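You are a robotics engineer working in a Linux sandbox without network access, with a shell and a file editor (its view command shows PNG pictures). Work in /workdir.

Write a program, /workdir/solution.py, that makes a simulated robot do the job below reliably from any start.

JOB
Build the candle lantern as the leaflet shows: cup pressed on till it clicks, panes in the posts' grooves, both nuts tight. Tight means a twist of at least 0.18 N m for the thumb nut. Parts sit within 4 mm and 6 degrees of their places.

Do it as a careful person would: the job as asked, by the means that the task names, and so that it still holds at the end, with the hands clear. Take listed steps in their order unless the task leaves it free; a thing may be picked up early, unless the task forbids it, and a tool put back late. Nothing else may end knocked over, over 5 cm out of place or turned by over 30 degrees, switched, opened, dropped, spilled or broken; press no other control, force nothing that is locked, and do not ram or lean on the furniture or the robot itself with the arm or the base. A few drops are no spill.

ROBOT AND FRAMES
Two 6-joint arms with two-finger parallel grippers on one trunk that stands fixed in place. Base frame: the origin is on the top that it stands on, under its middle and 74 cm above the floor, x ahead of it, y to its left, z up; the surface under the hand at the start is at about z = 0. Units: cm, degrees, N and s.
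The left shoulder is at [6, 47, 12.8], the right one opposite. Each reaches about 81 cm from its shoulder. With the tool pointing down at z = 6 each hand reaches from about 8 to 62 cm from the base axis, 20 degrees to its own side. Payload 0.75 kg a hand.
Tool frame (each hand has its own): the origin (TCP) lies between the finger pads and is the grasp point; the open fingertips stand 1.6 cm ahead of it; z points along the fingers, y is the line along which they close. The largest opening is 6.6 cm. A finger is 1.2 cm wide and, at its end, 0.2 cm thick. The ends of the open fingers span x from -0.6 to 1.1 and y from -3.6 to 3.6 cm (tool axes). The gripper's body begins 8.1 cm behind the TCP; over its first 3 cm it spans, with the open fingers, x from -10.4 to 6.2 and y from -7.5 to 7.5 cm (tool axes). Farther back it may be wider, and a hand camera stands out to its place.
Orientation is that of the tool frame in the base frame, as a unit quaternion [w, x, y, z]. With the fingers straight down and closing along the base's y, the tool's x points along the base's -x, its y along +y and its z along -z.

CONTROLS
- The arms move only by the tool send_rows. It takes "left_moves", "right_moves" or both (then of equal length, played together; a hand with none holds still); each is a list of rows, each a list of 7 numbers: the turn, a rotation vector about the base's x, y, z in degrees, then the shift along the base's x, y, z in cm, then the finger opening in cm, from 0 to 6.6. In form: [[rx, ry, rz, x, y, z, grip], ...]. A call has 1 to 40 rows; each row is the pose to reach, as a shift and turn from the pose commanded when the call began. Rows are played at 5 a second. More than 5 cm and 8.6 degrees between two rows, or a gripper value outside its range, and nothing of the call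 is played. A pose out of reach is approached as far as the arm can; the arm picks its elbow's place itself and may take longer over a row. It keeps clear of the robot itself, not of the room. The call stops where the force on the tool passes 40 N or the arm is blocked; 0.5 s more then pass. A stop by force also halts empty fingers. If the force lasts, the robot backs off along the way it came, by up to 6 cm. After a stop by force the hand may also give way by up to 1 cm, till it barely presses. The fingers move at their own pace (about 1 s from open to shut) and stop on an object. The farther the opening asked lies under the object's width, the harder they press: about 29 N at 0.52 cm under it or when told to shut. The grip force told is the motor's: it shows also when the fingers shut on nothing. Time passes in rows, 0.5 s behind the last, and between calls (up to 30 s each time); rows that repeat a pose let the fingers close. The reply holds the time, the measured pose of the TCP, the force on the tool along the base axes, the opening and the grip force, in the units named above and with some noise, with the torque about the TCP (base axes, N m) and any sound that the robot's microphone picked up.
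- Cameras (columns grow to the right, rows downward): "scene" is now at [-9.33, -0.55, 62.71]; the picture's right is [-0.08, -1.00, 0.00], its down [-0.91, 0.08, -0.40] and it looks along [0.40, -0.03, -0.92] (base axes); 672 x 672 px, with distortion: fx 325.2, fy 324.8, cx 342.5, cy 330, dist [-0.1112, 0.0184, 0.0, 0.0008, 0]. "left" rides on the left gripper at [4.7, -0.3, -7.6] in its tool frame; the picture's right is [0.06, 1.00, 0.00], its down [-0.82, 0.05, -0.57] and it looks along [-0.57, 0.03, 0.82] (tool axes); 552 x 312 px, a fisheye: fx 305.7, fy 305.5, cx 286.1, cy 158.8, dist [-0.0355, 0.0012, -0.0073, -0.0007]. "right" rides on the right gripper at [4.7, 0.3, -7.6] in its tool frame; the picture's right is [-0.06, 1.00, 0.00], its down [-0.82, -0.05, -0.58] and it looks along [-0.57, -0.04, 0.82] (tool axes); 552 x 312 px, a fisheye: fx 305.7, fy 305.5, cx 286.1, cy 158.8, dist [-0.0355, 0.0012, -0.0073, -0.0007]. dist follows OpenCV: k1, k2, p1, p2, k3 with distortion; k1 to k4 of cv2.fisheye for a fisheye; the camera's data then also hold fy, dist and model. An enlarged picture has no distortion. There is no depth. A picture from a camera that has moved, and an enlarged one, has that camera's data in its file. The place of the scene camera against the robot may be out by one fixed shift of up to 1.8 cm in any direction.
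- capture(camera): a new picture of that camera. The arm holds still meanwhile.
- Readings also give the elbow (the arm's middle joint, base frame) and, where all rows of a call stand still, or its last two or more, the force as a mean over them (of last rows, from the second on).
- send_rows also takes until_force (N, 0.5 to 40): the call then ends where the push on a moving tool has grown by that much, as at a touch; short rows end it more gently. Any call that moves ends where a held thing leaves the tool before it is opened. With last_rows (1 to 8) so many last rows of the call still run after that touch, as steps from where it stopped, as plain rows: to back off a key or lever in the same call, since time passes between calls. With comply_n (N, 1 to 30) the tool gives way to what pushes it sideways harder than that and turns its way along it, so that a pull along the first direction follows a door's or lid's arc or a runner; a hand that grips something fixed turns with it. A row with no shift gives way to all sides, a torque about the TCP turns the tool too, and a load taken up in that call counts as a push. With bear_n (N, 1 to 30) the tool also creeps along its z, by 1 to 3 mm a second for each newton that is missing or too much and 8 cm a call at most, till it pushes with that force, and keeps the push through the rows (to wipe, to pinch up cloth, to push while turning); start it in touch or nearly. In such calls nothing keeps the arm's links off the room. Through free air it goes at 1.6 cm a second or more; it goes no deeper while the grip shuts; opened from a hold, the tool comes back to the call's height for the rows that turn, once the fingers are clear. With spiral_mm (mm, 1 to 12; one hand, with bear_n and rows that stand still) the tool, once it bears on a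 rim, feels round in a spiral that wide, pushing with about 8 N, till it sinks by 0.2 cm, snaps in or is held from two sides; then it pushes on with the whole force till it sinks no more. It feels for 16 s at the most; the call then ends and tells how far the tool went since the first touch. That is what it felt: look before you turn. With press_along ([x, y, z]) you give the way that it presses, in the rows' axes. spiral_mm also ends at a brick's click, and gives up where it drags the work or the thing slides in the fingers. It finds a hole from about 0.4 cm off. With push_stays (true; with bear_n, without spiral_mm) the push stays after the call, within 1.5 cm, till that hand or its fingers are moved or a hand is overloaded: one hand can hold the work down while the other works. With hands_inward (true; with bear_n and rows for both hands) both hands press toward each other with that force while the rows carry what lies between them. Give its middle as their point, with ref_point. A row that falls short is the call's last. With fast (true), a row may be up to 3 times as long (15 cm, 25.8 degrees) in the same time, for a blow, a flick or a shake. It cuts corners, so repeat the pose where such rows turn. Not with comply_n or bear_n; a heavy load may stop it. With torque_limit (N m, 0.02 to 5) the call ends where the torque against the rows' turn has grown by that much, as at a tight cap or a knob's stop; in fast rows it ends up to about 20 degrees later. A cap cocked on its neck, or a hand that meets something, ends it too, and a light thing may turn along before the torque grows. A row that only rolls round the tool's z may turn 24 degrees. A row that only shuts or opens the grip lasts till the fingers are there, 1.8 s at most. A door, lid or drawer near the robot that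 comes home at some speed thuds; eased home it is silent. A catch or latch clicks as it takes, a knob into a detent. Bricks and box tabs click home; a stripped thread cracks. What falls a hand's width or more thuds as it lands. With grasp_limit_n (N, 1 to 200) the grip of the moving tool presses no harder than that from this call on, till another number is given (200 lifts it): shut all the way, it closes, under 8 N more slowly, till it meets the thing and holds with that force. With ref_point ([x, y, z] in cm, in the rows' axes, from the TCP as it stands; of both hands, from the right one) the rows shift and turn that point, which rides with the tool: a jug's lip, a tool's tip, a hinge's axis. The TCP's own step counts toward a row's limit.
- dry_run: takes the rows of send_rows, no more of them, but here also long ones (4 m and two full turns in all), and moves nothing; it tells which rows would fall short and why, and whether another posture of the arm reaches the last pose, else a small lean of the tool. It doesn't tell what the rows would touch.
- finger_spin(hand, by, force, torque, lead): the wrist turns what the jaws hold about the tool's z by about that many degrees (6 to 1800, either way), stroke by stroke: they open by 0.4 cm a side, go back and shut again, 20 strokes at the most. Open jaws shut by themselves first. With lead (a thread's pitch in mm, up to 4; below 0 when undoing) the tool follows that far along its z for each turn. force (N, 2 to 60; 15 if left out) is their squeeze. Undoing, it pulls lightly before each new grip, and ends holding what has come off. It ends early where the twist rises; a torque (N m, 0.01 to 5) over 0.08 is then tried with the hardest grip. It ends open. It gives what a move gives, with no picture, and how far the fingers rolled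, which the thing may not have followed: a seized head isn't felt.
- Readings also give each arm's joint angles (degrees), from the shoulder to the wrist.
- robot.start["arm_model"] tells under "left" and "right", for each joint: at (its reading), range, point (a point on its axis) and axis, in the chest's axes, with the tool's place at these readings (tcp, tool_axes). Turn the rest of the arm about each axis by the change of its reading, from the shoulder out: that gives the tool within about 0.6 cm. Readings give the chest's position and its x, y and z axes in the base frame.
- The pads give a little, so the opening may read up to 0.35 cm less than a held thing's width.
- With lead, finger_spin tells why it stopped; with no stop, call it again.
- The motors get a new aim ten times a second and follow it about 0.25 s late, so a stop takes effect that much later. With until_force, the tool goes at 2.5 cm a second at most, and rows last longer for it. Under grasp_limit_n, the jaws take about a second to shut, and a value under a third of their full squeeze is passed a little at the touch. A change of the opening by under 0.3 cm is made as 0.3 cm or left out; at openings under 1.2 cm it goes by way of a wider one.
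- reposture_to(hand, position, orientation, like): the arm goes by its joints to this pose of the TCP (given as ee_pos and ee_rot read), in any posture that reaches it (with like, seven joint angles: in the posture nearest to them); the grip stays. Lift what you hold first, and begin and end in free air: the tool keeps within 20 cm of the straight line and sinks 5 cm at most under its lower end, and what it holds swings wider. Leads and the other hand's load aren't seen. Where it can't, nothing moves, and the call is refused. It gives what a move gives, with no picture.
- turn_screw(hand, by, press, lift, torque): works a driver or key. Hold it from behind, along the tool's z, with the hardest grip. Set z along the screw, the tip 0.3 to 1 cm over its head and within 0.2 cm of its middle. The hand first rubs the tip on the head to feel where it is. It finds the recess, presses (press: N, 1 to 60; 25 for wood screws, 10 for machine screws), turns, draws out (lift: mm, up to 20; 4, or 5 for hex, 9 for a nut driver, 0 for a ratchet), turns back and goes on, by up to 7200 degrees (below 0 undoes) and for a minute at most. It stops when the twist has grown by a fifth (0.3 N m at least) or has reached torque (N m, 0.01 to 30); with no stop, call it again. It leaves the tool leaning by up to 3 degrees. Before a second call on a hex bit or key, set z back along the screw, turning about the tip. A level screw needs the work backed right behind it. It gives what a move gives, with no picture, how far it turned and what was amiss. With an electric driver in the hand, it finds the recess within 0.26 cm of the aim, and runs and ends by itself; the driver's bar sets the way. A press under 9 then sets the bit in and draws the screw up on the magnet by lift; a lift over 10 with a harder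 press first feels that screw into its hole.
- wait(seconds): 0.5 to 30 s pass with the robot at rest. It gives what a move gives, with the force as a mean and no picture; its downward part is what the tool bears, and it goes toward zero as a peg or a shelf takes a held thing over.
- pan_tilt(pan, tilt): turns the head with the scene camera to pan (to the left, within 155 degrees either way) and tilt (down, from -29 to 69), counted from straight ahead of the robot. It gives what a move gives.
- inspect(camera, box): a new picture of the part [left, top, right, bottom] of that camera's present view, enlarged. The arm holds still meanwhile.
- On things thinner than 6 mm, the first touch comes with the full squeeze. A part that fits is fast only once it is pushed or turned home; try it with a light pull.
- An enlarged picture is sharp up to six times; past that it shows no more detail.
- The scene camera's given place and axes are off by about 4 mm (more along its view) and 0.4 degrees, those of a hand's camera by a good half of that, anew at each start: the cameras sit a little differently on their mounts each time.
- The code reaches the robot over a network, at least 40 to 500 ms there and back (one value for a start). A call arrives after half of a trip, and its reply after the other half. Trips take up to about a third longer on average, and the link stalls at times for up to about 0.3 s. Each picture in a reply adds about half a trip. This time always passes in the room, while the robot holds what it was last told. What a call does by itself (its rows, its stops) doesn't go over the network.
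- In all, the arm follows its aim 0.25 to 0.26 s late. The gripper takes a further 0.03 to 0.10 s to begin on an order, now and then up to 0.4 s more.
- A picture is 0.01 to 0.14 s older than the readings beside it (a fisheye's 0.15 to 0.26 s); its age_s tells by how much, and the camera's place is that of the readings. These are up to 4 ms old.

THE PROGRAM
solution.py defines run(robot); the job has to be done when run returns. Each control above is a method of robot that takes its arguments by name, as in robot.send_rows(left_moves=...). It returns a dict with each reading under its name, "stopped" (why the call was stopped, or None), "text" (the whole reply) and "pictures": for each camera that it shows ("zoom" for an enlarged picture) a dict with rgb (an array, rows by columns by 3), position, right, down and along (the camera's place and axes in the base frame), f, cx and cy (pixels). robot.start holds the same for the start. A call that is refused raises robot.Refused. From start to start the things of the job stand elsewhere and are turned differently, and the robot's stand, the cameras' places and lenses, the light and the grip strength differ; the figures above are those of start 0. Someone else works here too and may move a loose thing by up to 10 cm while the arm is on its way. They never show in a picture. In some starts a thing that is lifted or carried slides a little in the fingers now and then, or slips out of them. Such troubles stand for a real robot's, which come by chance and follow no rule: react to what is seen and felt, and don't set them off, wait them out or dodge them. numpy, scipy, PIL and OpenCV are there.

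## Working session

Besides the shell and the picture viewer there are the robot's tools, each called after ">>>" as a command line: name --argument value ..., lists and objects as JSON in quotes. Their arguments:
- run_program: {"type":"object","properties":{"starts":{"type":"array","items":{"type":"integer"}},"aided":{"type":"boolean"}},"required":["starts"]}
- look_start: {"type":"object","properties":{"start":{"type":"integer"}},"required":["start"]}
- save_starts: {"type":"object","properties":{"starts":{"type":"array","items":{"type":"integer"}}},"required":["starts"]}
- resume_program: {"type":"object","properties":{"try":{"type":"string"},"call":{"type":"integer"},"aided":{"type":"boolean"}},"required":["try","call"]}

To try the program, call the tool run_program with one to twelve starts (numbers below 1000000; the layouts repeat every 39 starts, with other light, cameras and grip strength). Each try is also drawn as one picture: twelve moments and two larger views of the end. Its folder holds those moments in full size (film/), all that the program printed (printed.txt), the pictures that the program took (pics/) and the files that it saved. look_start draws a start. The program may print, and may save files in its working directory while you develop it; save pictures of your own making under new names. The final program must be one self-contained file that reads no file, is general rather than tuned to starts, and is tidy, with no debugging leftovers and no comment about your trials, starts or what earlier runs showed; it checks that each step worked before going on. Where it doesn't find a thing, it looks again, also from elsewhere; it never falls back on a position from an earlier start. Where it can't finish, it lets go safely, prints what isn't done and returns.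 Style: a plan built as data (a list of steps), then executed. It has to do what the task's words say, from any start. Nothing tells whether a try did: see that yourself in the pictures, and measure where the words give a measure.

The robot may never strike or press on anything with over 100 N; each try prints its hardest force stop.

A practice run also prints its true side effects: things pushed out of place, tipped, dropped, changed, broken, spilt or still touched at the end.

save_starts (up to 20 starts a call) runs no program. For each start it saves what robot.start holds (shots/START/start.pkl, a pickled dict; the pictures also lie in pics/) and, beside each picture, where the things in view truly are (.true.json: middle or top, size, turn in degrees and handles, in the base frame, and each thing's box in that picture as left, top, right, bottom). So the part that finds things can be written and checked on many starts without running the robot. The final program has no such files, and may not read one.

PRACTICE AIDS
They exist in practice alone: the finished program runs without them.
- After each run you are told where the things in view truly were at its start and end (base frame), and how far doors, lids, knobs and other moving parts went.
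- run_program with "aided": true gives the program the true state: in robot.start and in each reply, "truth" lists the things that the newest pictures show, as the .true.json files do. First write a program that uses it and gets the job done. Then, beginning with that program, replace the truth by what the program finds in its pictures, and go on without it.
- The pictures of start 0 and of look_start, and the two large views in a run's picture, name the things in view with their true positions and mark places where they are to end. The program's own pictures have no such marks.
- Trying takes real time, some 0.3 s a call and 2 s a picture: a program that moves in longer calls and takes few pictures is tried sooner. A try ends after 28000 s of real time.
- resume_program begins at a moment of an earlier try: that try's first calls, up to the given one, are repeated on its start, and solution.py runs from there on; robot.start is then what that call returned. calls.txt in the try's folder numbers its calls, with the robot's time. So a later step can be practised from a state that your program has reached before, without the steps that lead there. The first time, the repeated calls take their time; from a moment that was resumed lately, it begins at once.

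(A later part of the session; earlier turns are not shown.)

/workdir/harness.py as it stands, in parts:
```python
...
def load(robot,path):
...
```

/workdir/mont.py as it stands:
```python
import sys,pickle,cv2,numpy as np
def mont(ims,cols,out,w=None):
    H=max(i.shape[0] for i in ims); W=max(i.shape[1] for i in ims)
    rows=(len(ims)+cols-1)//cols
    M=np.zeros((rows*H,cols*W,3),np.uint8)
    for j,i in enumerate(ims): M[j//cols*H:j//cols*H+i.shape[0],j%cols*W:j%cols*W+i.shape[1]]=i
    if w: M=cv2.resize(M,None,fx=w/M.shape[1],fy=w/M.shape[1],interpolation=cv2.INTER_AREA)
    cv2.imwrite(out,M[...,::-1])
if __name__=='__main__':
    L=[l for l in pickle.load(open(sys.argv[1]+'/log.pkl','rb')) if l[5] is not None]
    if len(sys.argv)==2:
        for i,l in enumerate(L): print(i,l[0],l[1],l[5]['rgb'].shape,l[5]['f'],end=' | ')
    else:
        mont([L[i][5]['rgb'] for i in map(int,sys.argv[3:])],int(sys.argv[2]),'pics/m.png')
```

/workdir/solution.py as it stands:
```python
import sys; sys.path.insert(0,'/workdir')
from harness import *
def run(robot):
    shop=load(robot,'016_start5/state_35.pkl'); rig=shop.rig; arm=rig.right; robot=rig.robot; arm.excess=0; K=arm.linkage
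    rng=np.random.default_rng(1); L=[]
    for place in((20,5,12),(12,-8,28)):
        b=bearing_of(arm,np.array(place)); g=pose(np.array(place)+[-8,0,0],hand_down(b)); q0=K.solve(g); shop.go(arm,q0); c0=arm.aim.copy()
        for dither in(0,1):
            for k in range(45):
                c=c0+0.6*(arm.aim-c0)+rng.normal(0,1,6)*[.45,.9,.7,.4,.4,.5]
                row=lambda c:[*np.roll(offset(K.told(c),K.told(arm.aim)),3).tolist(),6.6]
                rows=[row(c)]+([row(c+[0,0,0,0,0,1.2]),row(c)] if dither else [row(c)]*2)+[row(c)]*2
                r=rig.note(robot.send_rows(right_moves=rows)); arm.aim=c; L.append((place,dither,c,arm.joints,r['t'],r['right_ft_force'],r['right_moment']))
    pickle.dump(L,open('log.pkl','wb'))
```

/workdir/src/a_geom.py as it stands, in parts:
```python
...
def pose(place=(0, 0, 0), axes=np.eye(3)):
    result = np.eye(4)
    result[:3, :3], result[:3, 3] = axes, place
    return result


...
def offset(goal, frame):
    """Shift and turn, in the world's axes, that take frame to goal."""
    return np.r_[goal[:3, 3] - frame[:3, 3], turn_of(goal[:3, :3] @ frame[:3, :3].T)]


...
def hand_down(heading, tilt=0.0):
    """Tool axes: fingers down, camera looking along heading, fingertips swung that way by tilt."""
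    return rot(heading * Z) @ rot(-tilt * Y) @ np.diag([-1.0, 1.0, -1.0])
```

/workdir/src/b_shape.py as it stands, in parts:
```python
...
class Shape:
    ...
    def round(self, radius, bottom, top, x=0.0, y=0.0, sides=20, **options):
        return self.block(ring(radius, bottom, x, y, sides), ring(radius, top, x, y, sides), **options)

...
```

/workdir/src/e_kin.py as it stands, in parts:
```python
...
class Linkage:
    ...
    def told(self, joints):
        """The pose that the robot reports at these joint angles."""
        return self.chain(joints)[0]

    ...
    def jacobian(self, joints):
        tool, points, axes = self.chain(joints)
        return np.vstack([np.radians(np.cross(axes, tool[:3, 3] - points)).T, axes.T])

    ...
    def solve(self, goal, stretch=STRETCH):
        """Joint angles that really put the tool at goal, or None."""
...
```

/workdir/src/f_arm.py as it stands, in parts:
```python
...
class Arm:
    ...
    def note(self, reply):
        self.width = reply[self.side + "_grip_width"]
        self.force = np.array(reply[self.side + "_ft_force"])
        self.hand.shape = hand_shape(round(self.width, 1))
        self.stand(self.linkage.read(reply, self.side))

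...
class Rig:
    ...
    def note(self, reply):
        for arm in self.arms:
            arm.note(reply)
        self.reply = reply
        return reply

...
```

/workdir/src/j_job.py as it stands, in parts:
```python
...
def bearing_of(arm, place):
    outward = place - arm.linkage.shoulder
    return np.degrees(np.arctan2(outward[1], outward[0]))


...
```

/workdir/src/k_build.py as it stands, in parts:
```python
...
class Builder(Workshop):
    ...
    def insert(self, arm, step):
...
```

```bash
cd /workdir && cat src/f_arm.py src/g_plan.py src/h_sight.py
```

```text
# ---------------------------------------------------------------- moving the arms

class Trouble(Exception):
    """A step did not go as it should; it may be tried again."""


class Arm:
    """One arm: where it is, what it was told, and what it holds."""

    PLAY = np.array([0.15, 0.55, 0.35, 0.15, 0.2, 0.1])  # how far a joint's aim must lead it against friction

    def __init__(self, start, side):
        self.side, self.linkage = side, Linkage(start, side)
        self.hand = Body(side + " hand")
        self.limbs = [Body(side + " limb", limb_shape(3.2, span)) for span in self.linkage.lengths[:2]]
        self.pedestal = Body(side + " pedestal", pedestal_shape(), flat(*self.linkage.shoulder[:2]))
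        self.note(start)
        self.mount = inv(self.linkage.told(self.joints)) @ camera_pose(start["pictures"][side])
        self.camera = Body(side + " camera", None, self.mount, self.hand)
        self.aim, self.way, self.excess = self.joints, np.zeros(6), 0.0
        self.opening, self.held = WIDE, None

    def note(self, reply):
        self.width = reply[self.side + "_grip_width"]
        self.force = np.array(reply[self.side + "_ft_force"])
        self.hand.shape = hand_shape(round(self.width, 1))
        self.stand(self.linkage.read(reply, self.side))

    def stand(self, joints):
        self.joints = joints
        self.hand.pose = self.linkage.real(joints)
        for limb, frame in zip(self.limbs, self.linkage.limb_poses(joints)):
            limb.pose = frame

    def rows(self, path):
        """Rows that lead the joints along a path, with the aims taken across the play where a joint turns back."""
        origin, at, rows = self.linkage.told(self.aim), self.joints, []
        self.aim, self.excess = self.aim - self.excess, 0.0
        for joints in path:
            way = (self.way + (joints - at) / 0.06).clip(-1, 1)
            self.aim = self.aim + joints - at + (way - self.way) * self.PLAY
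            at, self.way = joints, way
            rows.append([*np.roll(offset(self.linkage.told(self.aim), origin), 3).tolist(), self.opening])
        return rows

    def line(self, goal, start=None):
        """Joint angles along the straight way to goal, or None where a part of it is out of reach."""
        start = self.hand.pose if start is None else start
        step = offset(goal, start)
        count = int(max(length(step[:3]) / 1.5, length(step[3:]) / 5)) + 1
        path = [self.linkage.solve(moved(start, step * k / count), self.linkage.STRETCH + 0.5)
                for k in range(1, count + 1)]
        return None if any(joints is None for joints in path) else path


class Rig:
    """The robot's controls, with both arms kept track of."""

    def __init__(self, robot):
        self.robot = robot
        self.left, self.right = self.arms = [Arm(robot.start, side) for side in ("left", "right")]
        self.heard = ""

    def note(self, reply):
        for arm in self.arms:
            arm.note(reply)
        self.reply = reply
        return reply

    def drive(self, paths, stride=3.0, rest=2, **options):
        """Lead arms together along their paths ({arm: joint angles}), at about stride cm a row."""
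        dense = {arm: [arm.joints] for arm in paths}
        for goals in zip(*paths.values()):
            count = max(arm.linkage.rows_for(dense[arm][-1], goal, stride) for arm, goal in zip(paths, goals))
            for arm, goal in zip(paths, goals):
                dense[arm] += list(np.linspace(dense[arm][-1], goal, count + 1)[1:])
        total = len(dense[arm])
        for first in range(1, total, 24):
            hold = rest if first + 24 >= total else 0
            moves = {arm.side + "_moves": arm.rows(path[first:first + 24]) for arm, path in dense.items()}
            reply = self.note(self.robot.send_rows(**{key: rows + rows[-1:] * hold for key, rows in moves.items()},
                                                   **options))
            if reply["stopped"] or "out of reach" in reply["text"]:
                for arm in paths:
                    arm.aim, arm.way = arm.joints, np.zeros(6)
            if reply["stopped"]:
                return reply["stopped"]
        return None

    def grip(self, arms, opening, **options):
        for arm in arms:
            arm.opening = opening
        self.drive({arm: [arm.joints] for arm in arms}, **options)

    def slide(self, arm, goal, stride=1.5):
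        """Take the tool straight to goal."""
        path = arm.line(goal)
        if path is None:
            raise Trouble(f"the {arm.side} hand does not reach")
        if self.drive({arm: path}, stride):
            raise Trouble(f"the {arm.side} hand met something")

    def nudge(self, arm, goal, point, shift):
        """Shift a point of the tool, and take back a part of the tool's turn from goal."""
        at = arm.hand.pose @ pose(point)
        turn = offset(goal, at)[3:]
        roll = (turn @ at[:3, 2]) * at[:3, 2]
        turn = turn * (length(turn - roll) > 0.5) + roll * (length(turn - roll) <= 0.5) * (length(roll) > 0.12)
        self.slide(arm, moved(at, np.r_[shift, 0.6 * turn]) @ pose(-np.asarray(point)))

    def settle(self, arm, goal, point=(0, 0, 0), within=0.08, tries=6):
        """Correct until a point of the tool is where it belongs at goal."""
        for _ in range(tries):
            miss = apply(goal, point) - apply(arm.hand.pose, point)
            if length(miss * [1, 1, 0.6]) < within:
                break
            self.nudge(arm, goal, point, 0.7 * miss)

    def creep(self, arm, goal, point=(0, 0, 0), step=0.15, push=7.0, way=-Z):
        """Go along way to goal in small steps, or till the resistance has grown by push; gives the way left."""
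        free, lead = [], arm.aim - arm.joints
        while True:
            before = apply(arm.hand.pose, point)
            miss = apply(goal, point) - before
            left = miss @ way
            if free and -arm.force @ way > np.median(free) + push:
                arm.excess = arm.aim - arm.joints - lead
                return left
            if left < 0.06:
                return left
            ahead = np.clip(left, 0.12, step)
            self.nudge(arm, goal, point, 0.6 * (miss - left * way) + ahead * way)
            if not free or (apply(arm.hand.pose, point) - before) @ way > 0.6 * ahead:
                free.append(-arm.force @ way)
                if free[-1] < np.median(free) + 2:
                    lead = arm.aim - arm.joints


# ---------------------------------------------------------------- free space

def box_around(shape, frame):
    middle, half = shape.bounds
    return np.r_[apply(frame, middle), np.abs(frame[:3, :3]) @ half]


class Space:
    """Where one arm may go among the things as they stand, with a load (shapes, and their poses in the hand)."""

    def __init__(self, arm, things, opening=None, load=None):
        self.arm, self.linkage = arm, arm.linkage
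        riding = [thing for thing in things if thing.rides_on(arm.hand)]
        self.load = [(thing.shape, inv(arm.hand.pose) @ thing.pose) for thing in riding] if load is None else load
        self.hand = arm.hand.shape if opening is None else hand_shape(round(opening, 1))
        self.fixed = [(thing.shape, thing.pose) for thing in things if thing not in (*riding, arm.hand, *arm.limbs)]
        self.boxes = np.array([box_around(*item) for item in self.fixed])
        self.own = np.array([thing is arm.pedestal for thing in things if thing not in (*riding, arm.hand, *arm.limbs)])

    def distance(self, shape, frame, skip=False):
        box = box_around(shape, frame)
        near = np.all(np.abs(self.boxes[:, :3] - box[:3]) < self.boxes[:, 3:] + box[3:] + FAR, 1) & ~np.array(skip)
        return min([FAR] + [gap(shape, frame, *self.fixed[k]) for k in np.flatnonzero(near)])

    def clearance(self, joints, table=True):
        """How near the arm and its load come to anything, up to FAR."""
        if joints is None:
            return -FAR
        tool = self.linkage.real(joints)
        moving = [(self.hand, tool), *[(shape, tool @ local) for shape, local in self.load]]
        result = min(self.distance(shape, frame) for shape, frame in moving)
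        for limb, frame in zip(self.arm.limbs, self.linkage.limb_poses(joints)):
            result = min(result, self.distance(limb.shape, frame, self.own) - 0.5)
        if table:
            result = min(result, *[apply(frame, shape.cloud)[:, 2].min() for shape, frame in moving])
        return result

    def open_between(self, start, end, margin):
        count = self.linkage.rows_for(start, end, 1.6)
        shares = np.arange(1, count + 1) / (count + 1)
        order = np.argsort(np.arange(count) * 0.618 % 1)
        return all(self.clearance(start + (end - start) * share) >= margin for share in shares[order])

    def route(self, goal):
        """Postures that lead from where the arm is to the goal posture, clear of everything."""
        random, ends = np.random.default_rng(0), [self.arm.joints, goal]
        nodes, clear = list(ends), [self.clearance(joints) for joints in ends]
        known = {}
        for attempt in range(4):
            for joints in self.stopovers(ends, random, 12 + 20 * attempt):
                if self.clearance(joints) > 2.0:
                    nodes.append(joints)
                    clear.append(2.0)
            places = np.array([np.r_[self.linkage.told(joints)[:3, 3], joints[3:] / 8] for joints in nodes])
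            costs = length(places[:, None] - places) + 3.0
            while True:
                for (a, b), is_open in known.items():
                    costs[a, b] = costs[b, a] = costs[a, b] * is_open
                before = dijkstra(costs, indices=0, return_predecessors=True)[1]
                if before[1] < 0:
                    break
                chain = [1]
                while chain[0]:
                    chain.insert(0, before[chain[0]])
                for a, b in zip(chain, chain[1:]):
                    if (a, b) not in known:
                        known[a, b] = self.open_between(nodes[a], nodes[b], min(2.0, clear[a], clear[b]) - 0.2)
                    if not known[a, b]:
                        break
                else:
                    return [nodes[k] for k in chain[1:]]
        raise Trouble(f"the {self.arm.side} arm has no free way")

    def stopovers(self, ends, random, count):
        """Postures above both ends, and others between and around them."""
        for end, rise in product(ends, (3, 7, 12, 18)):
            yield self.linkage.solve(shifted(self.linkage.real(end), rise * Z))
        for _ in range(count):
            joints = ends[0] + (ends[1] - ends[0]) * random.choice([0, 1, random.random()])
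            tool = self.linkage.real(joints)
            inward = unit((self.linkage.shoulder - tool[:3, 3]) * [1, 1, 0])
            place = tool[:3, 3] + inward * random.uniform(0, 16) + random.normal(0, 4, 3)
            place[2] = random.uniform(min(tool[2, 3], 30), 37)
            found = self.linkage.solve(pose(place, tool[:3, :3]))
            if found is not None and abs(found[5] - joints[5]) < 90:
                yield found


# ---------------------------------------------------------------- looking

def on_table(body, shift, turn):
    """A thing that stands flat may be out along the table and about the vertical only."""
    return Loose(body, (shift, shift, 0), (0, 0, 0 if body.kind.round else turn))


class Sight:
    """Takes pictures, and corrects the poses of things, hands and cameras by them."""

    GOOD = 0.5  # the least quality of a fit that is believed

    def __init__(self, rig, things):
        self.rig, self.things = rig, things
        pictures = rig.robot.start["pictures"]
        self.lenses = {name: Lens(pictures[name]) for name in ("scene", "left", "right")}
        self.head = Body("scene camera", None, camera_pose(pictures["scene"]))

    def view(self, arm=None, points=None):
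        """A picture from an arm's camera, or else the scene camera; enlarged around points where they are given."""
        name, camera = (arm.side, arm.camera) if arm else ("scene", self.head)
        if points is None:
            picture = self.rig.robot.capture(camera=name)["pictures"][name]
        else:
            lens = self.lenses[name]
            pixels = lens.project(apply(inv(camera.pose), points))
            low, high = pixels.min(0), pixels.max(0)
            side = int(np.clip((high - low).max() + 24, lens.size.max() / 6, lens.size.min()))
            corner = np.clip((low + high - side) / 2, 0, lens.size - side).astype(int)
            box = [*corner.tolist(), *(corner + side).tolist()]
            picture = self.rig.robot.inspect(camera=name, box=box)["pictures"]["zoom"]
        if arm:
            arm.stand(arm.linkage.sharpen(arm.joints, camera_pose(picture) @ inv(arm.mount)))
        return View(picture, camera)

    def screens(self):
        return [thing for thing in self.things if thing.name != "mast"]

    def measure(self, arm, views, bodies, loose, search=True, least=GOOD):
        """Fit bodies to the views, with the arm's hand loose too; a poor fit changes nothing and gives None."""
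        if arm:
            loose = [Loose(arm.hand, doubt=arm.linkage.expect(arm.joints)), *loose]
        fit = Fit(views, bodies, loose, self.screens())
        fit = fit.search() if search else fit.refine()
        if fit.quality(bodies[0]) < least:
            for item in loose:
                item.undo()
            return None
        if arm:
            root = loose[0].root
            arm.linkage.learn(arm.joints, arm.hand.pose, root @ fit.doubt[:6, :6] @ root.T)
            arm.stand(arm.joints)
        return fit

    def find_fingers(self, arm, views):
        """Correct the place of a hand's camera by where it sees the open fingers."""
        fingers = Body("fingers", finger_outline(), parent=arm.hand)
        arm.camera.local = arm.mount
        return Fit(views, [fingers], [Loose(arm.camera, 0.2, 0.25)]).search().quality()
```

```bash
cd /workdir && cat src/j_job.py src/k_build.py
```

```text
# ---------------------------------------------------------------- the job

PARKED = np.array([0.0, -20.0, 80.0, 0.0, 120.0, 0.0])


def bearing_of(arm, place):
    outward = place - arm.linkage.shoulder
    return np.degrees(np.arctan2(outward[1], outward[0]))


def outline_points(bodies):
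    return np.vstack([apply(body.pose, body.shape.cloud[::3]) for body in bodies])


class Workshop:
    """The robot, what it knows of the table, and the moves that all steps are made of."""

    def __init__(self, robot):
        self.rig = Rig(robot)
        self.left, self.right = self.arms = self.rig.arms
        self.things = [body for arm in self.arms for body in (arm.hand, *arm.limbs, arm.pedestal)]
        self.sight = Sight(self.rig, self.things)
        self.things.append(Body("mast", mast_shape(self.sight.head.place)))

    def parts(self, kind=None):
        return [thing for thing in self.things if isinstance(thing, Part) and kind in (None, thing.kind)]

    @property
    def base(self):
        return self.parts(BASE)[0]

    def other(self, arm):
        return self.right if arm is self.left else self.left

    def space(self, arm, without=(), **options):
        """The arm's free space; the other arm is left out while it can still be sent away."""
        return Space(arm, [thing for thing in self.things if thing not in without], **options)

    def go(self, arm, joints, stride=3.5):
        if joints is None:
            raise Trouble(f"the {arm.side} hand does not reach")
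        if self.rig.drive({arm: self.space(arm).route(joints)}, stride):
            raise Trouble(f"the {arm.side} arm met something")

    def park(self, *arms):
        for arm in arms or self.arms:
            if np.abs(arm.joints - PARKED).max() > 4:
                self.go(arm, PARKED)

    def viewpoints(self, arm, target, rolls):
        """Postures from which the arm's camera looks at a point, one for each roll of the tool."""
        space, bearing = self.space(arm), bearing_of(arm, target)
        for roll in rolls:
            for tilt, distance in product((10, 25, 40, 55), (30, 35, 40)):
                axes = hand_down(bearing, tilt) @ rot(roll * Z)
                place = target - axes @ (distance * np.array([-0.45, 0, 0.89]) + arm.mount[:3, 3])
                joints = arm.linkage.solve(pose(place, axes))
                if space.clearance(joints) >= FAR - 0.5:
                    yield joints
                    break

    def calibrate(self, arm, anchor, rolls):
        """Learn the errors of an arm by looking at a thing whose pose is known."""
        views = []
        for joints in self.viewpoints(arm, anchor.place + 3 * Z, rolls):
            self.go(arm, joints)
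            views.append(self.sight.view(arm))
            self.sight.measure(arm, views[-1:], [anchor], [on_table(anchor, 0.05, 0.1)])
        return views

    # ------------------------------------------------------------ choosing grips

    def arm_bodies(self):
        return [body for arm in self.arms for body in (arm.hand, *arm.limbs)]

    def grip_cost(self, space, kind, tool, rise):
        """How awkward it is to have the tool at a part, and to come and go there; infinite where it cannot be."""
        linkage = space.linkage
        postures = [linkage.solve(frame) for frame in (tool, kind.clear_of(tool, 1.5), shifted(tool, rise * Z))]
        if any(joints is None for joints in postures) or np.ptp([joints[5] for joints in postures]) > 45:
            return np.inf
        clearance = min(space.clearance(joints, table=False) for joints in postures)
        if clearance < 0.3:
            return np.inf
        return 1 / clearance + (abs(postures[0][5]) / 180)**2 + (abs(postures[0][3]) / 45)**2

    def ways(self, part, goals, rise, tilts=(0,), lift=2.5):
        """The ways (cost, arm, grip, goal) to take a part from where it stands to one of the goals, best first."""
        kind, found = part.kind, []
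        for arm in self.arms:
            space = self.space(arm, [part, *self.arm_bodies()], opening=kind.opening)
            costs = {}

            def cost(tool, height):
                key = (np.round(tool, 2) + 0.0).tobytes()
                if key not in costs:
                    costs[key] = self.grip_cost(space, kind, tool, height)
                return costs[key]

            for tilt in tilts:
                for grip in kind.grips(tilt):
                    taking = cost(part.pose @ grip, lift) + (tilt / 20)**2
                    if taking < np.inf:
                        for goal, turn in product(goals, np.arange(0, 360, kind.period)):
                            turned = goal @ flat(0, 0, turn)
                            found.append((taking + cost(turned @ grip, rise), arm, grip, turned))
        return sorted((way for way in found if way[0] < np.inf), key=lambda way: way[0])

    # ------------------------------------------------------------ taking and letting go

    def spot(self, arm, part, shift):
        """Look with an arm's camera at a part that stands in the room; gives how far it was out."""
        before, views = part.place.copy(), [self.sight.view(arm)]
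        if part.parent is None:
            found = self.sight.measure(arm, views, [part], [on_table(part, shift, 4 * shift)])
        else:
            loose = [Loose(part, 0.05, (1, 1, 1)), on_table(part.parent, shift / 2, shift)]
            found = self.sight.measure(arm, views, [part, part.parent], loose)
        if not found:
            raise Trouble(f"the {part.name} is not where it was")
        return length(part.place - before)

    def pick(self, arm, part, grip, lift=2.5):
        kind, rig = part.kind, self.rig
        self.park(self.other(arm))
        arm.opening = kind.opening
        above = kind.clear_of(part.pose @ grip, 3.0)
        joints = arm.linkage.solve(above)
        self.go(arm, arm.linkage.solve(kind.clear_of(part.pose @ grip, 1.5)) if joints is None else joints)
        self.spot(arm, part, 0.6)
        rig.slide(arm, kind.clear_of(part.pose @ grip, 0.5))
        rig.settle(arm, kind.clear_of(part.pose @ grip, 0.5), within=0.15)
        self.spot(arm, part, 0.15)
        tool = part.pose @ grip
        rig.slide(arm, tool @ pose(-0.8 * Z), 1.0)
        rig.creep(arm, tool, step=0.4, way=tool[:3, 2])
        rig.settle(arm, tool, within=0.1)
        rig.grip([arm], 0.0)
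        if abs(arm.width - kind.width + 0.1) > 0.4:
            rig.grip([arm], kind.opening)
            rig.slide(arm, kind.clear_of(arm.hand.pose))
            raise Trouble(f"the fingers missed the {part.name}")
        held_at = pose(kind.point)
        slack = offset(inv(arm.hand.pose) @ part.pose @ grip @ held_at, held_at) * [1, 0, 1, 0, 1, 0]
        part.parent, arm.held = arm.hand, part
        part.local = moved(held_at, slack) @ inv(held_at) @ inv(grip)
        rig.slide(arm, shifted(arm.hand.pose, lift * Z), 0.8)

    def in_hand(self, arm, slack=1.0):
        """The held part, as loose as the fingers leave it."""
        part = arm.held
        pivot = apply(inv(part.local), part.kind.point)
        return Loose(part, np.array([0.15, 0.04, 0.15]) * slack, np.array([0.4, 1.5, 0.4]) * slack, pivot,
                     arm.hand.pose[:3, :3])

    def release(self, arm, parent=None):
        part = arm.held
        part.attach(parent)
        arm.held = None
        self.rig.grip([arm], part.kind.opening)
        self.rig.slide(arm, part.kind.clear_of(arm.hand.pose), 1.0)

    # ------------------------------------------------------------ moving the base

    def carry_base(self, spot):
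        carry = next((carry for carry in Carry.options(self, spot) if carry.feasible()), None)
        if carry is None:
            raise Trouble("the base cannot be carried there")
        rig, base = self.rig, self.base
        for arm in self.arms:
            arm.opening = 3.0
            self.go(arm, arm.linkage.solve(carry.tool(arm, base.pose) @ pose(-5.5 * Z)))
            self.spot(arm, base, 0.3)
        for arm in self.arms:
            self.spot(arm, base, 0.2)
            rig.slide(arm, carry.tool(arm, base.pose))
            rig.settle(arm, carry.tool(arm, base.pose), within=0.1)
        rig.grip(self.arms, 0.0)
        poses = carry.poses()
        paths = {}
        for arm in self.arms:
            slack = inv(carry.tool(arm, poses[0])) @ arm.hand.pose
            paths[arm] = [arm.linkage.solve(carry.tool(arm, frame) @ slack, 60) for frame in poses[1:]]
        for part, stride in ((slice(1), 0.5), (slice(1, -1), 1.2), (slice(-1, None), 0.4)):
            rig.drive({arm: path[part] for arm, path in paths.items()}, stride)
        rig.drive({arm: path[-1:] for arm, path in paths.items()})
        base.pose = poses[-1]
        rig.grip(self.arms, 3.0)
        rig.drive({arm: [arm.linkage.solve(arm.hand.pose @ pose(-5.5 * Z))] for arm in self.arms}, 1.0)


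class Carry:
    """A way for both hands to carry the base, each by the top of a rod, to another spot."""

    def __init__(self, shop, side, turn, spot, tilts, lift, turning):
        self.shop, self.turn, self.spot, self.lift, self.turning = shop, turn, spot, lift, turning
        self.sides, self.tilts = dict(zip(shop.arms, (side, -side))), dict(zip(shop.arms, tilts))

    @classmethod
    def options(cls, shop, spot):
        """The left hand takes the rod that ends up on its side."""
        turns = [(side, yaw_of(spot) % 180 - 90 - wrap(yaw_of(shop.base.pose) - 90 * side)) for side in (1, -1)]
        for lift, (side, turn), turning, tilts in product(
                (1.5, 3.5, 6.0, 9.5), sorted(turns, key=lambda item: abs(item[1])), ((0, 1), (0.5, 1), (0, 0.5)),
                ((35, 35), (35, 55), (55, 35), (55, 55), (55, 70), (70, 55))):
            yield cls(shop, side, turn, spot, tilts, lift, turning)

    def poses(self):
        start = self.shop.base.pose
        shift, (early, late) = self.spot[:3, 3] - start[:3, 3], self.turning
        shares = np.linspace(0, 1, int(length(shift) / 2.5 + abs(self.turn) / 10) + 2)
        turns = self.turn * np.clip((shares - early) / (late - early), 0, 1)
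        high = [moved(start, np.r_[shift * share + self.lift * Z, turn * Z]) for share, turn in zip(shares, turns)]
        return [start, *high, shifted(high[-1], -self.lift * Z)]

    def tool(self, arm, base_pose):
        place = apply(base_pose, (self.sides[arm] * ROD, 0, ROD_TOP - 1.5))
        return pose(place, hand_down(bearing_of(arm, place), self.tilts[arm])) @ pose((-PAD, 0, -0.2))

    def feasible(self):
        shop, poses, hand = self.shop, self.poses(), hand_shape(3.0)
        tools = [[self.tool(arm, frame) for arm in shop.arms] for frame in poses]
        tools += [[tool @ pose(-5.5 * Z) for tool in pair] for pair in (tools[0], tools[-1])]
        if any(arm.linkage.joints_told(tool, 58) is None for pair in tools for arm, tool in zip(shop.arms, pair)):
            return False
        load = [thing for thing in shop.things if thing.rides_on(shop.base)]
        spaces = [shop.space(arm, load + shop.arm_bodies(), opening=3.0) for arm in shop.arms]
        least = min(1.0, spaces[0].distance(BASE.shape, poses[1]) - 0.05)
        return (all(spaces[0].distance(BASE.shape, frame) > least for frame in poses[2:-1])
                and all(gap(hand, left, hand, right) > 1.5 for left, right in tools)
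                and all(space.clearance(space.linkage.solve(tool)) > 1.0
                        for pair in tools for space, tool in zip(spaces, pair)))


# ---------------------------------------------------------------- the plan

class Step:
    """One part to put in: its seat on the base, and the heights over the seat at which it has to find its way in."""

    def __init__(self, name, kind, seat, entries, guides=(), finish="rest"):
        self.name, self.kind, self.seat, self.entries = name, kind, seat, entries
        self.guides = guides  # earlier steps, each with a point of its part that leads this one
        self.finish = finish
        self.part = None


def make_plan():
    top = BOARD + POST
    posts = [Step(f"post {k + 1}", CORNER_POST, flat(a * SOCKET, b * SOCKET, 180 + 90 * k, BOARD), [TENON])
             for k, (a, b) in enumerate(CORNERS)]
    panes = [Step(f"pane {k + 1}", GLASS, flat(0, 0, 90 * k) @ flat(0, SOCKET, 0, BOARD), [POST + TENON, POST],
                  [(posts[k], (0.7, 0, POST)), (posts[(k + 1) % 4], (0, 0.7, POST))]) for k in range(4)]
    frame = Step("top frame", TOP_FRAME, flat(0, 0, 0, top), [ROD_TOP - top, TENON])
    return [
        Step("cup", CUP, flat(0, 0, 0, BOARD), [0.7], finish="click"),
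        Step("candle", CANDLE, flat(0, 0, 0, BOARD + 1.4), [2.0]),
        *posts, *panes, frame,
        Step("hood", HOOD, flat(0, 0, 0, top + FRAME - 0.8), [0.8], [(frame, 3 * X), (frame, -3 * X)]),
        Step("strap", STRAP, flat(0, 0, 0, top + FRAME), [ROD_TOP - top - FRAME]),
        *[Step(f"nut {k + 1}", NUT, flat(x, 0, 0, top + FRAME + 0.25), [ROD_TOP - top - FRAME - 0.25], finish="screw")
          for k, x in enumerate((ROD, -ROD))]]


PROBES = 0.09 * np.array([(0, 0, 0), (0, 0, 0), (0, 1, 0), (0, -1, 0), (1, 0, 0), (-1, 0, 0), (1, 1, 0), (-1, -1, 0)])


class Builder(Workshop):

    def assembly(self):
        return [part for part in self.parts() if part.rides_on(self.base)]

    def seat_of(self, step):
        """The step's seat in the room, shifted and turned along with the parts that lead into it."""
        seat = step.seat
        if step.guides:
            drawn = np.array([apply(guide.seat @ guide.turn, point) for guide, point in step.guides])
            found = np.array([apply(guide.part.local, point) for guide, point in step.guides])
            turn = np.degrees(np.cross(unit(drawn[1] - drawn[0]), unit(found[1] - found[0]))[2])
            seat = moved(seat, np.r_[(found - drawn).mean(0)[:2], 0, 0, 0, turn])
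        return self.base.pose @ seat @ step.turn

    def look_at_work(self, arm, part, slack, around):
        """Fit a part, held or put in, and the lantern to pictures from the hand and from the head."""
        others = [other for other in self.assembly() if other is not part]
        views = [self.sight.view(arm), self.sight.view(None, around)]
        loose = [self.in_hand(arm, slack) if part is arm.held else Loose(part, 0.15 * slack, 1.5 * slack),
                 on_table(self.base, 0.15 * slack, 0.5 * slack),
                 *[Loose(other, (0.03, 0.03, 0.02), (0.1, 0.1, 1.5 if other.kind is CORNER_POST else 0.2))
                   for other in others if other.kind in (CORNER_POST, TOP_FRAME)]]
        if not self.sight.measure(arm, views, [part, *others], loose, least=0.4):
            raise Trouble(f"the {part.name} is not where it should be")

    def insert(self, arm, step):
        rig, part = self.rig, arm.held

        def tool(height, shift=np.zeros(3)):
            return self.seat_of(step) @ pose(shift + height * Z) @ inv(part.local)

        def look(slack):
            around = np.vstack([outline_points([part]), outline_points([self.base])])
            self.look_at_work(arm, part, slack, around)

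        self.go(arm, arm.linkage.solve(tool(step.entries[0] + 1.2)))
        look(1.0)
        rig.slide(arm, tool(step.entries[0] + 0.7), 0.5)
        for entry in step.entries:
            for probe in PROBES:
                rig.creep(arm, tool(entry + 0.5), part.local[:3, 3], 0.4)
                look(0.4)
                left = rig.creep(arm, tool(entry - 0.45, probe), part.local[:3, 3])
                log('entry', entry, left, offset(part.pose, self.seat_of(step)))
                if left < 0.15:
                    break
                rig.slide(arm, tool(entry + 0.7), 0.5)
            else:
                raise Trouble(f"the {part.name} does not go in")
        rig.creep(arm, tool(0.5), part.local[:3, 3], 0.8, 12)
        left = rig.creep(arm, tool(-0.6), part.local[:3, 3], 0.2, 7 if step.finish == "rest" else 26)
        log('seated', left - 0.6, offset(part.pose, self.seat_of(step)))

    def install(self, step):
        placed = self.assembly()
        ways = [(*way, part) for part in self.parts(step.kind) if part not in placed
                for way in self.ways(part, [self.base.pose @ step.seat], step.entries[0] + 1.2)[:1]]
        cost, arm, grip, goal, part = min(ways, key=lambda way: way[0])
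        log('WAY', step.name, arm.side, cost)
        step.turn = inv(self.base.pose @ step.seat) @ goal
        self.pick(arm, part, grip, 2.5 if part.parent is None else 3.5)
        self.insert(arm, step)
        self.release(arm, self.base)
        step.part = part
        self.look_at_work(arm, part, 1.0, outline_points([self.base]))
        log('DONE', step.name, offset(part.pose, self.seat_of(step)))
```

```bash
cd /workdir && cat harness.py dev.py ov.py; cat runs/016_start5/solution.py; cat runs/019_start5/solution.py
```

```text
"""dev only: logging, checkpoints, truth"""
from dev import *
import dev,os
LOG=open('log.txt','w') if not os.getcwd().rstrip('/').endswith('workdir') else sys.stdout
class Counted:
    def __init__(s,robot,n=0): s.__dict__.update(r=robot,n=n,truth=None,last=None,t=0,pic=None)
    def __getattr__(s,k):
        a=getattr(s.r,k)
        if k in('start','Refused'): return a
        def f(**kw):
            s.__dict__['n']+=1; r=a(**kw); s.__dict__['last']=r
            if r.get('truth'): s.__dict__['truth']=r['truth']
            if 't' in r: s.__dict__['t']=r['t']
            if r.get('stopped'): log('STOPPED',r['stopped'])
            extra=[l for l in r['text'].split('\n') if not l.startswith(('t:','left_','right_','chest','head pan','left joints allow','right joints allow','taken','truth'))] if k not in('capture','inspect') else []
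            if extra: log('EXTRA',extra)
            return r
        return f
R=[None]
def log(*a):
    print('[%d %.0fs]'%((R[0].n,R[0].t) if R[0] else (0,0)),*a,file=LOG,flush=True)
def fmt(T): return '(%.2f %.2f %.2f y%.1f l%.1f)'%(*T[:3,3],yaw_of(T),lean_of(T))
_measure=Sight.measure
def measure(self,arm,views,bodies,loose,*a,**k):
    t=time.process_time(); h0=arm.hand.pose if arm else None; fits=[]
    _undo=Loose.undo; shots=[]
    def draw():
        if not shots: shots.append([overlay(v,bodies,self.screens()) for v in views])
    def undo(s): draw(); _undo(s)
    _q=Fit.quality
    def q(s,b=None): fits[:]=[s]; return _q(s,b)
    Loose.undo=undo; Fit.quality=q
    try: f=_measure(self,arm,views,bodies,loose,*a,**k)
    finally: Loose.undo=_undo; Fit.quality=_q
    draw(); os.makedirs('ov',exist_ok=True); mont(shots[0],len(views),'ov/%04d.jpg'%R[0].n)
    log('look',arm.side[0] if arm else '-','OK' if f else 'FAIL',' '.join('%s %.2f/%d'%(b.name,fits[0].quality(b),fits[0].seen[b]) for b in bodies),'| hand',offset(arm.hand.pose,h0) if arm else '',
        *['| %s %s'%(l.body.name,offset(l.frame(),(l.first if l.body.parent is None else l.body.parent.pose@l.first)@l.pivot)) for l in loose[:3]],'%.1fs'%(time.process_time()-t))
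    return f
Sight.measure=measure
def wrap_robot(robot,n=0): R[0]=Counted(robot,n); return R[0]
def save(shop,tag=''):
    r=shop.rig.robot; shop.rig.robot=None; rep=shop.rig.reply; shop.rig.reply=None
    pickle.dump((shop,r.n),open('state_%d.pkl'%r.n,'wb')); shop.rig.robot=r; shop.rig.reply=rep; log('SAVED',tag)
def load(robot,path):
    shop,n=pickle.load(open('/workdir/runs/'+path,'rb')); shop.rig.robot=wrap_robot(robot,n)
    for a in shop.arms:
        if a.side+'_ee_pos' in robot.start: assert np.abs(a.linkage.read(robot.start,a.side)-a.joints).max()<1,'wrong call'
    for p in shop.parts(): p.kind=[k for k in globals().values() if isinstance(k,Kind) and k.name==p.name][0]; p.shape=p.kind.shape
    if hasattr(shop,'plan'):
        new=make_plan()
        for a,b in zip(new,shop.plan): a.__dict__.update({k:v for k,v in b.__dict__.items() if k in('part','turn')})
        shop.plan=new
    return shop
NAMES={'lantern base':BASE,'beeswax candle':CANDLE,'corner post':CORNER_POST,'glass pane':GLASS,'top frame':TOP_FRAME,'copper hood':HOOD,'strap handle':STRAP,'candle cup':CUP,'thumb nut':NUT}
def seed(shop,truth):
    for t in truth:
        k=NAMES[t['name']]; shop.things.append(Part(k,flat(*t['centre'][:2],t['yaw'],{CORNER_POST:2.0,GLASS:0.5}.get(k,0))))
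    for k,r in((CORNER_POST,POST_RACK),(GLASS,PANE_RACK)):
        p=np.array([b.place for b in shop.parts(k)]); rack=Part(r,flat(p[:,0].mean(),p[:,1].mean())); shop.things.append(rack)
        for b in shop.parts(k): b.attach(rack)
def show_truth(*names):
    for t in R[0].truth or []:
        if any(n in t['name'] for n in names): log('   truth',t['name'],t['centre'],t['yaw'],t['tilt'],t['foot_top_z'])

_nudge=Rig.nudge
VERBOSE=[0]
def nudge(self,arm,goal,point,shift):
    b=apply(arm.hand.pose,point); _nudge(self,arm,goal,point,shift); a=apply(arm.hand.pose,point)
    if VERBOSE[0]: log('   nudge',shift,'gone',a-b,'miss',apply(goal,point)-a,offset(goal,arm.hand.pose)[3:],'F',arm.force)
Rig.nudge=nudge
dev.log=log
import glob,pickle,json,sys,time
for f in sorted(glob.glob('/workdir/src/*.py')): exec(compile(open(f).read(),f,'exec'))
np.set_printoptions(precision=2,suppress=True,linewidth=180)
from mont import mont
def pics(run): return [l for l in pickle.load(open(run+'/log.pkl','rb')) if l[5] is not None]
def overlay(view,bodies,screens=(),k=1,crop=None,gamma=0.8):
    im=cv2.resize((255*(view.rgb/255)**gamma).astype(np.uint8),None,fx=k,fy=k,interpolation=cv2.INTER_CUBIC)
    allp=[]
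    for b in bodies:
        t=Trace(view,b,[*bodies,*screens],4.0)
        if len(t.points)==0: continue
        t.locate(); gap,clear=t.match(3,1); allp.append(t.pixels)
        for p,g,c in zip(t.pixels,gap,clear):
            q=np.rint((p+0.5)*k-0.5).astype(int)
            im[max(q[1],0):q[1]+1+(k>1),max(q[0],0):q[0]+1+(k>1)]=(0,255,0) if abs(g)<1 and c>0.4 else (255,0,255)
    if crop and allp:
        a=np.vstack(allp); c=((a.min(0)+a.max(0))/2*k).astype(int); c=c.clip(crop//2,np.maximum(np.array(im.shape[1::-1])-crop//2,crop//2))
        im=im[max(c[1]-crop//2,0):c[1]+crop//2,max(c[0]-crop//2,0):c[0]+crop//2]
    return im
def filepic(base):
    p=json.load(open(base+'.json')); p['rgb']=cv2.imread(base+'.png')[...,::-1].copy(); return p
def rectify(view,frame,hx,hy,s=40):
    gx,gy=np.meshgrid(np.arange(-hx,hx,1/s),np.arange(hy,-hy,-1/s))
    px=view.project(apply(frame,np.stack([gx,gy,0*gx],-1))).astype(np.float32)
    return cv2.remap(view.rgb,px,None,cv2.INTER_CUBIC)
import sys,glob,cv2
from mont import mont
# ov.py run cols n1 n2 ... ; n prefixed with p = raw picture of that call
a=sys.argv[1:]; d=sorted(glob.glob('/workdir/runs/%s*'%a[0]))[-1] if a[0]!='-' else sorted(glob.glob('/workdir/runs/*'))[-1]
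ims=[]
for n in a[2:]:
    f=d+'/ov/%04d.jpg'%int(n) if n.isdigit() else sorted(glob.glob(d+'/'+n))[0]
    ims.append(cv2.imread(f)[...,::-1])
c=int(a[1]); W=max(i.shape[1] for i in ims)*c
mont(ims,c,'/workdir/pics/m.png',1400 if W>1400 or W<1000 else None)
import sys; sys.path.insert(0,'/workdir')
from harness import *
def run(robot):
    robot=wrap_robot(robot); shop=Workshop(robot); rig=shop.rig; S=shop.sight
    fv={a:[View(robot.start['pictures'][a.side],a.camera)] for a in shop.arms}
    rig.drive({a:[a.linkage.solve(pose(np.r_[a.hand.place[:2]*0.85+a.linkage.shoulder[:2]*0.15,31],a.hand.pose[:3,:3])),PARKED] for a in shop.arms})
    for a in shop.arms:
        fv[a].append(S.view(a)); log('fingers',S.find_fingers(a,fv[a]),offset(a.camera.local,a.mount))
    robot.pan_tilt(pan=0,tilt=62)
    p=robot.capture(camera='scene')['pictures']['scene']; S.head.pose=camera_pose(p); seed(shop,robot.truth)
    big=[shop.base,*shop.parts(TOP_FRAME),*shop.parts(POST_RACK),*shop.parts(PANE_RACK)]
    whole=View(p,S.head)
    for b in big+[p for p in shop.parts() if p.parent is None and p not in big]: S.measure(None,[whole],[b],[on_table(b,1.0,1.5)])
    views=[S.view(None,apply(b.pose,b.shape.cloud)) for b in big]
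    S.measure(None,views,big,[Loose(S.head,(0,0,0.8),(0.5,0.5,0)),*[on_table(b,1,1) for b in big]],False)
    S.measure(None,views,big,[Loose(S.head,(0,0,0.8),(0.5,0.5,0)),*[on_table(b,1,1) for b in big]],False)
    for b in [p for p in shop.parts() if p.parent is None and p not in big]: S.measure(None,[whole],[b],[on_table(b,0.5,1.5)])
    for b in shop.parts(): log(b.name,fmt(b.pose))
    for a,rack in zip(shop.arms,big[2:]):
        shop.calibrate(a,shop.base,(0,-80,80,160)); shop.calibrate(a,big[1] if a is shop.left else rack,(0,90)); shop.park(a)
        log(a.linkage.errors, np.sqrt(np.diag(a.linkage.doubt)))
    save(shop,'calibrated')
    for part,goal in((shop.parts(CANDLE)[0],flat(24,-19.5)),(shop.parts(NUT)[0],flat(18,-33))):
        t=time.time(); c,arm,grip,goal=shop.ways(part,[goal],2.5)[0]; log('way',c,arm.side,time.time()-t)
        shop.pick(arm,part,grip); log('width',arm.width,fmt(part.pose))
        S.measure(None,[S.view(arm)],[part],[shop.in_hand(arm)]); show_truth(part.name)
        tool=goal@inv(part.local)
        shop.go(arm,arm.linkage.solve(shifted(tool,2.5*Z)))
        S.measure(None,[S.view(arm)],[part],[shop.in_hand(arm)]); show_truth(part.name)
        rig.slide(arm,shifted(tool,0.8*Z)); log('left',rig.creep(arm,shifted(tool,-1*Z),step=0.25),fmt(part.pose),arm.force)
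        shop.release(arm); shop.spot(arm,part,0.2); show_truth(part.name); log(fmt(part.pose))
    shop.park(); save(shop,'cleared')
    shop.carry_base(flat(21,4,30)); shop.park()
    S.measure(None,[S.view(None,outline_points([shop.base]))],[shop.base],[on_table(shop.base,0.5,2)]); show_truth('base'); log(fmt(shop.base.pose))
    save(shop,'carried')
import sys; sys.path.insert(0,'/workdir')
from harness import *
def run(robot):
    shop=load(robot,'017_start5/state_103.pkl'); rig=shop.rig; S=shop.sight; VERBOSE[0]=1
    shop.__class__=Builder; shop.plan=make_plan()
    for a in shop.arms: a.excess=0
    for p in shop.parts():
        if p.parent is None: p.pose=flat(*p.place[:2],yaw_of(p.pose))
    for step in shop.plan[:2]:
        shop.install(step); show_truth('base',step.kind.name); save(shop)
```

```bash
cd /workdir && cat solution.py; ls runs; cat mont.py plot.py; ls start0 start0/pics; ls runs/019_start5 runs/019_start5/film | head -50
```

```text
import sys; sys.path.insert(0,'/workdir')
from harness import *
def run(robot):
    shop=load(robot,'016_start5/state_35.pkl'); rig=shop.rig; arm=rig.right; robot=rig.robot; arm.excess=0; K=arm.linkage
    rng=np.random.default_rng(1); L=[]
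    for place in((20,5,12),(12,-8,28)):
        b=bearing_of(arm,np.array(place)); g=pose(np.array(place)+[-8,0,0],hand_down(b)); q0=K.solve(g); shop.go(arm,q0); c0=arm.aim.copy()
        for dither in(0,1):
            for k in range(45):
                c=c0+0.6*(arm.aim-c0)+rng.normal(0,1,6)*[.45,.9,.7,.4,.4,.5]
                row=lambda c:[*np.roll(offset(K.told(c),K.told(arm.aim)),3).tolist(),6.6]
                rows=[row(c)]+([row(c+[0,0,0,0,0,1.2]),row(c)] if dither else [row(c)]*2)+[row(c)]*2
                r=rig.note(robot.send_rows(right_moves=rows)); arm.aim=c; L.append((place,dither,c,arm.joints,r['t'],r['right_ft_force'],r['right_moment']))
    pickle.dump(L,open('log.pkl','wb'))
003_start5
004_start5
005_start5
006_start5
007_start5
008_start5
009_start5
010_start5
011_start5
012_start5
013_start5
014_start5
015_start5
016_start5
017_start5
018_start5
019_start5
020_start5
021_start5
022_start5
import sys,pickle,cv2,numpy as np
def mont(ims,cols,out,w=None):
    H=max(i.shape[0] for i in ims); W=max(i.shape[1] for i in ims)
    rows=(len(ims)+cols-1)//cols
    M=np.zeros((rows*H,cols*W,3),np.uint8)
    for j,i in enumerate(ims): M[j//cols*H:j//cols*H+i.shape[0],j%cols*W:j%cols*W+i.shape[1]]=i
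    if w: M=cv2.resize(M,None,fx=w/M.shape[1],fy=w/M.shape[1],interpolation=cv2.INTER_AREA)
    cv2.imwrite(out,M[...,::-1])
if __name__=='__main__':
    L=[l for l in pickle.load(open(sys.argv[1]+'/log.pkl','rb')) if l[5] is not None]
    if len(sys.argv)==2:
        for i,l in enumerate(L): print(i,l[0],l[1],l[5]['rgb'].shape,l[5]['f'],end=' | ')
    else:
        mont([L[i][5]['rgb'] for i in map(int,sys.argv[3:])],int(sys.argv[2]),'pics/m.png')
import numpy as np,cv2
def plot(series,names,out='/workdir/pics/m.png',W=1300,h=110):
    im=np.full((h*len(series),W,3),255,np.uint8)
    for i,(s,n) in enumerate(zip(series,names)):
        s=np.asarray(s,float); lo,hi=s.min(),s.max()+1e-9
        p=np.c_[np.linspace(10,W-10,len(s)),i*h+h-8-(s-lo)/(hi-lo)*(h-16)].astype(np.int32)
        cv2.polylines(im,[p],False,(200,0,0),1,cv2.LINE_AA)
        for q in p: cv2.circle(im,tuple(int(a) for a in q),2,(0,0,200),-1)
        cv2.putText(im,'%s %.2f..%.2f'%(n,lo,hi),(5,i*h+14),0,0.45,(0,0,0)); im[i*h]=180
    cv2.imwrite(out,im)
start0:
pics

start0/pics:
000_left.json
000_left.png
000_right.json
000_right.png
000_scene.json
000_scene.png
runs/019_start5:
calls.txt
film
film.png
log.txt
ov
pics
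printed.txt
solution.py
state_187.pkl
state_220.pkl

runs/019_start5/film:
00_114s.png
01_126s.png
02_135s.png
03_151s.png
04_168s.png
05_188s.png
06_198s.png
07_221s.png
08_246s.png
09_275s.png
10_290s.png
11_308s.png
```

View /workdir/start0/pics/000_scene.png

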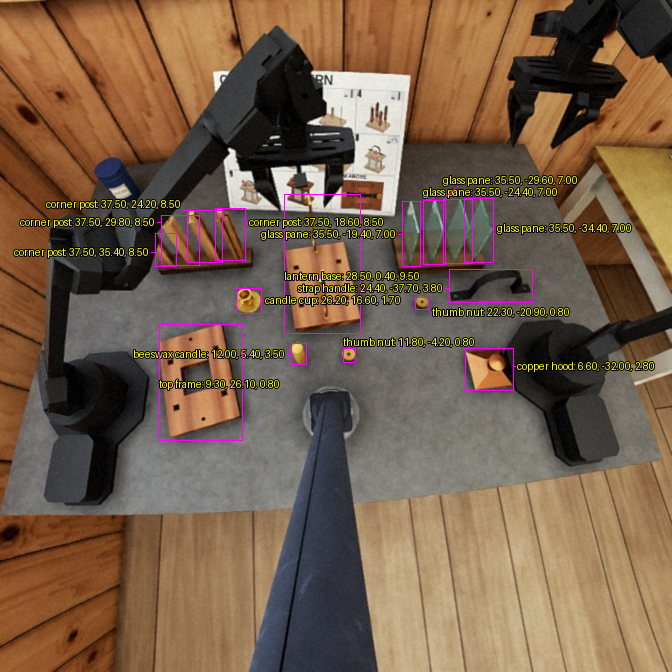

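```bash
cd /workdir && cat > solution.py <<'EOF'
import sys; sys.path.insert(0,'/workdir')
from harness import *
def run(robot):
    shop=load(robot,'016_start5/state_35.pkl'); rig=shop.rig; arm=rig.right; robot=rig.robot; arm.excess=0; K=arm.linkage
    rng=np.random.default_rng(1); L=[]
    H=np.array([.17,.8,-.38,.18,-.28,.18])
    pats={'a':[1.5,-1.3,1.1,-.95,.8,-.65],'b':[1.4,1.4,-1.2,-1.2,1,1,-.85,-.85,.7,.7],'c':[1.6,-1.5,1.4,-1.3,1.2,-1.1,1,-.9,.8,-.7,.6,-.5],'d':[2.4,-2.1,1.8,-1.55,1.3,-1.1,.9,-.7]}
    for place in((20,5,12),(12,-8,28)):
        b=bearing_of(arm,np.array(place)); g=pose(np.array(place)+[-8,0,0],hand_down(b)); q0=K.solve(g); shop.go(arm,q0); c0=arm.aim.copy()
        for name,pat in pats.items():
            for k in range(14):
                c=c0+0.6*(arm.aim-c0)+rng.normal(0,1,6)*.25
                row=lambda c:[*np.roll(offset(K.told(c),K.told(arm.aim)),3).tolist(),6.6]
                rows=[row(c+a*H) for a in pat]+[row(c)]*2
                t=time.time(); r=rig.note(robot.send_rows(right_moves=rows)); arm.aim=c; L.append((place,name,c,arm.joints,r['t'],r['right_ft_force'],time.time()-t))
            l=L[-13:]; e=np.array([x[3]-x[2] for x in l]); J=K.jacobian(q0); B=np.kron(np.eye(2),rot(-b*Z))
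            d=np.array([y[2]-x[2] for x,y in zip(L[-14:],l)])
            print(place,name,'mean',e.mean(0),'sd',e.std(0),'tcp',(e@J.T@B.T).std(0).round(3).tolist(),'slope',(e-e.mean(0)).__mul__(d).sum(0)/(d*d).sum(0),'F',np.mean([x[5] for x in l],0),np.std([x[5] for x in l],0),'dt %.1f real %.2f'%(l[-1][4]-l[-2][4],l[-1][6]))
    pickle.dump(L,open('log.pkl','wb'))
EOF
```

```text
(no output)
```

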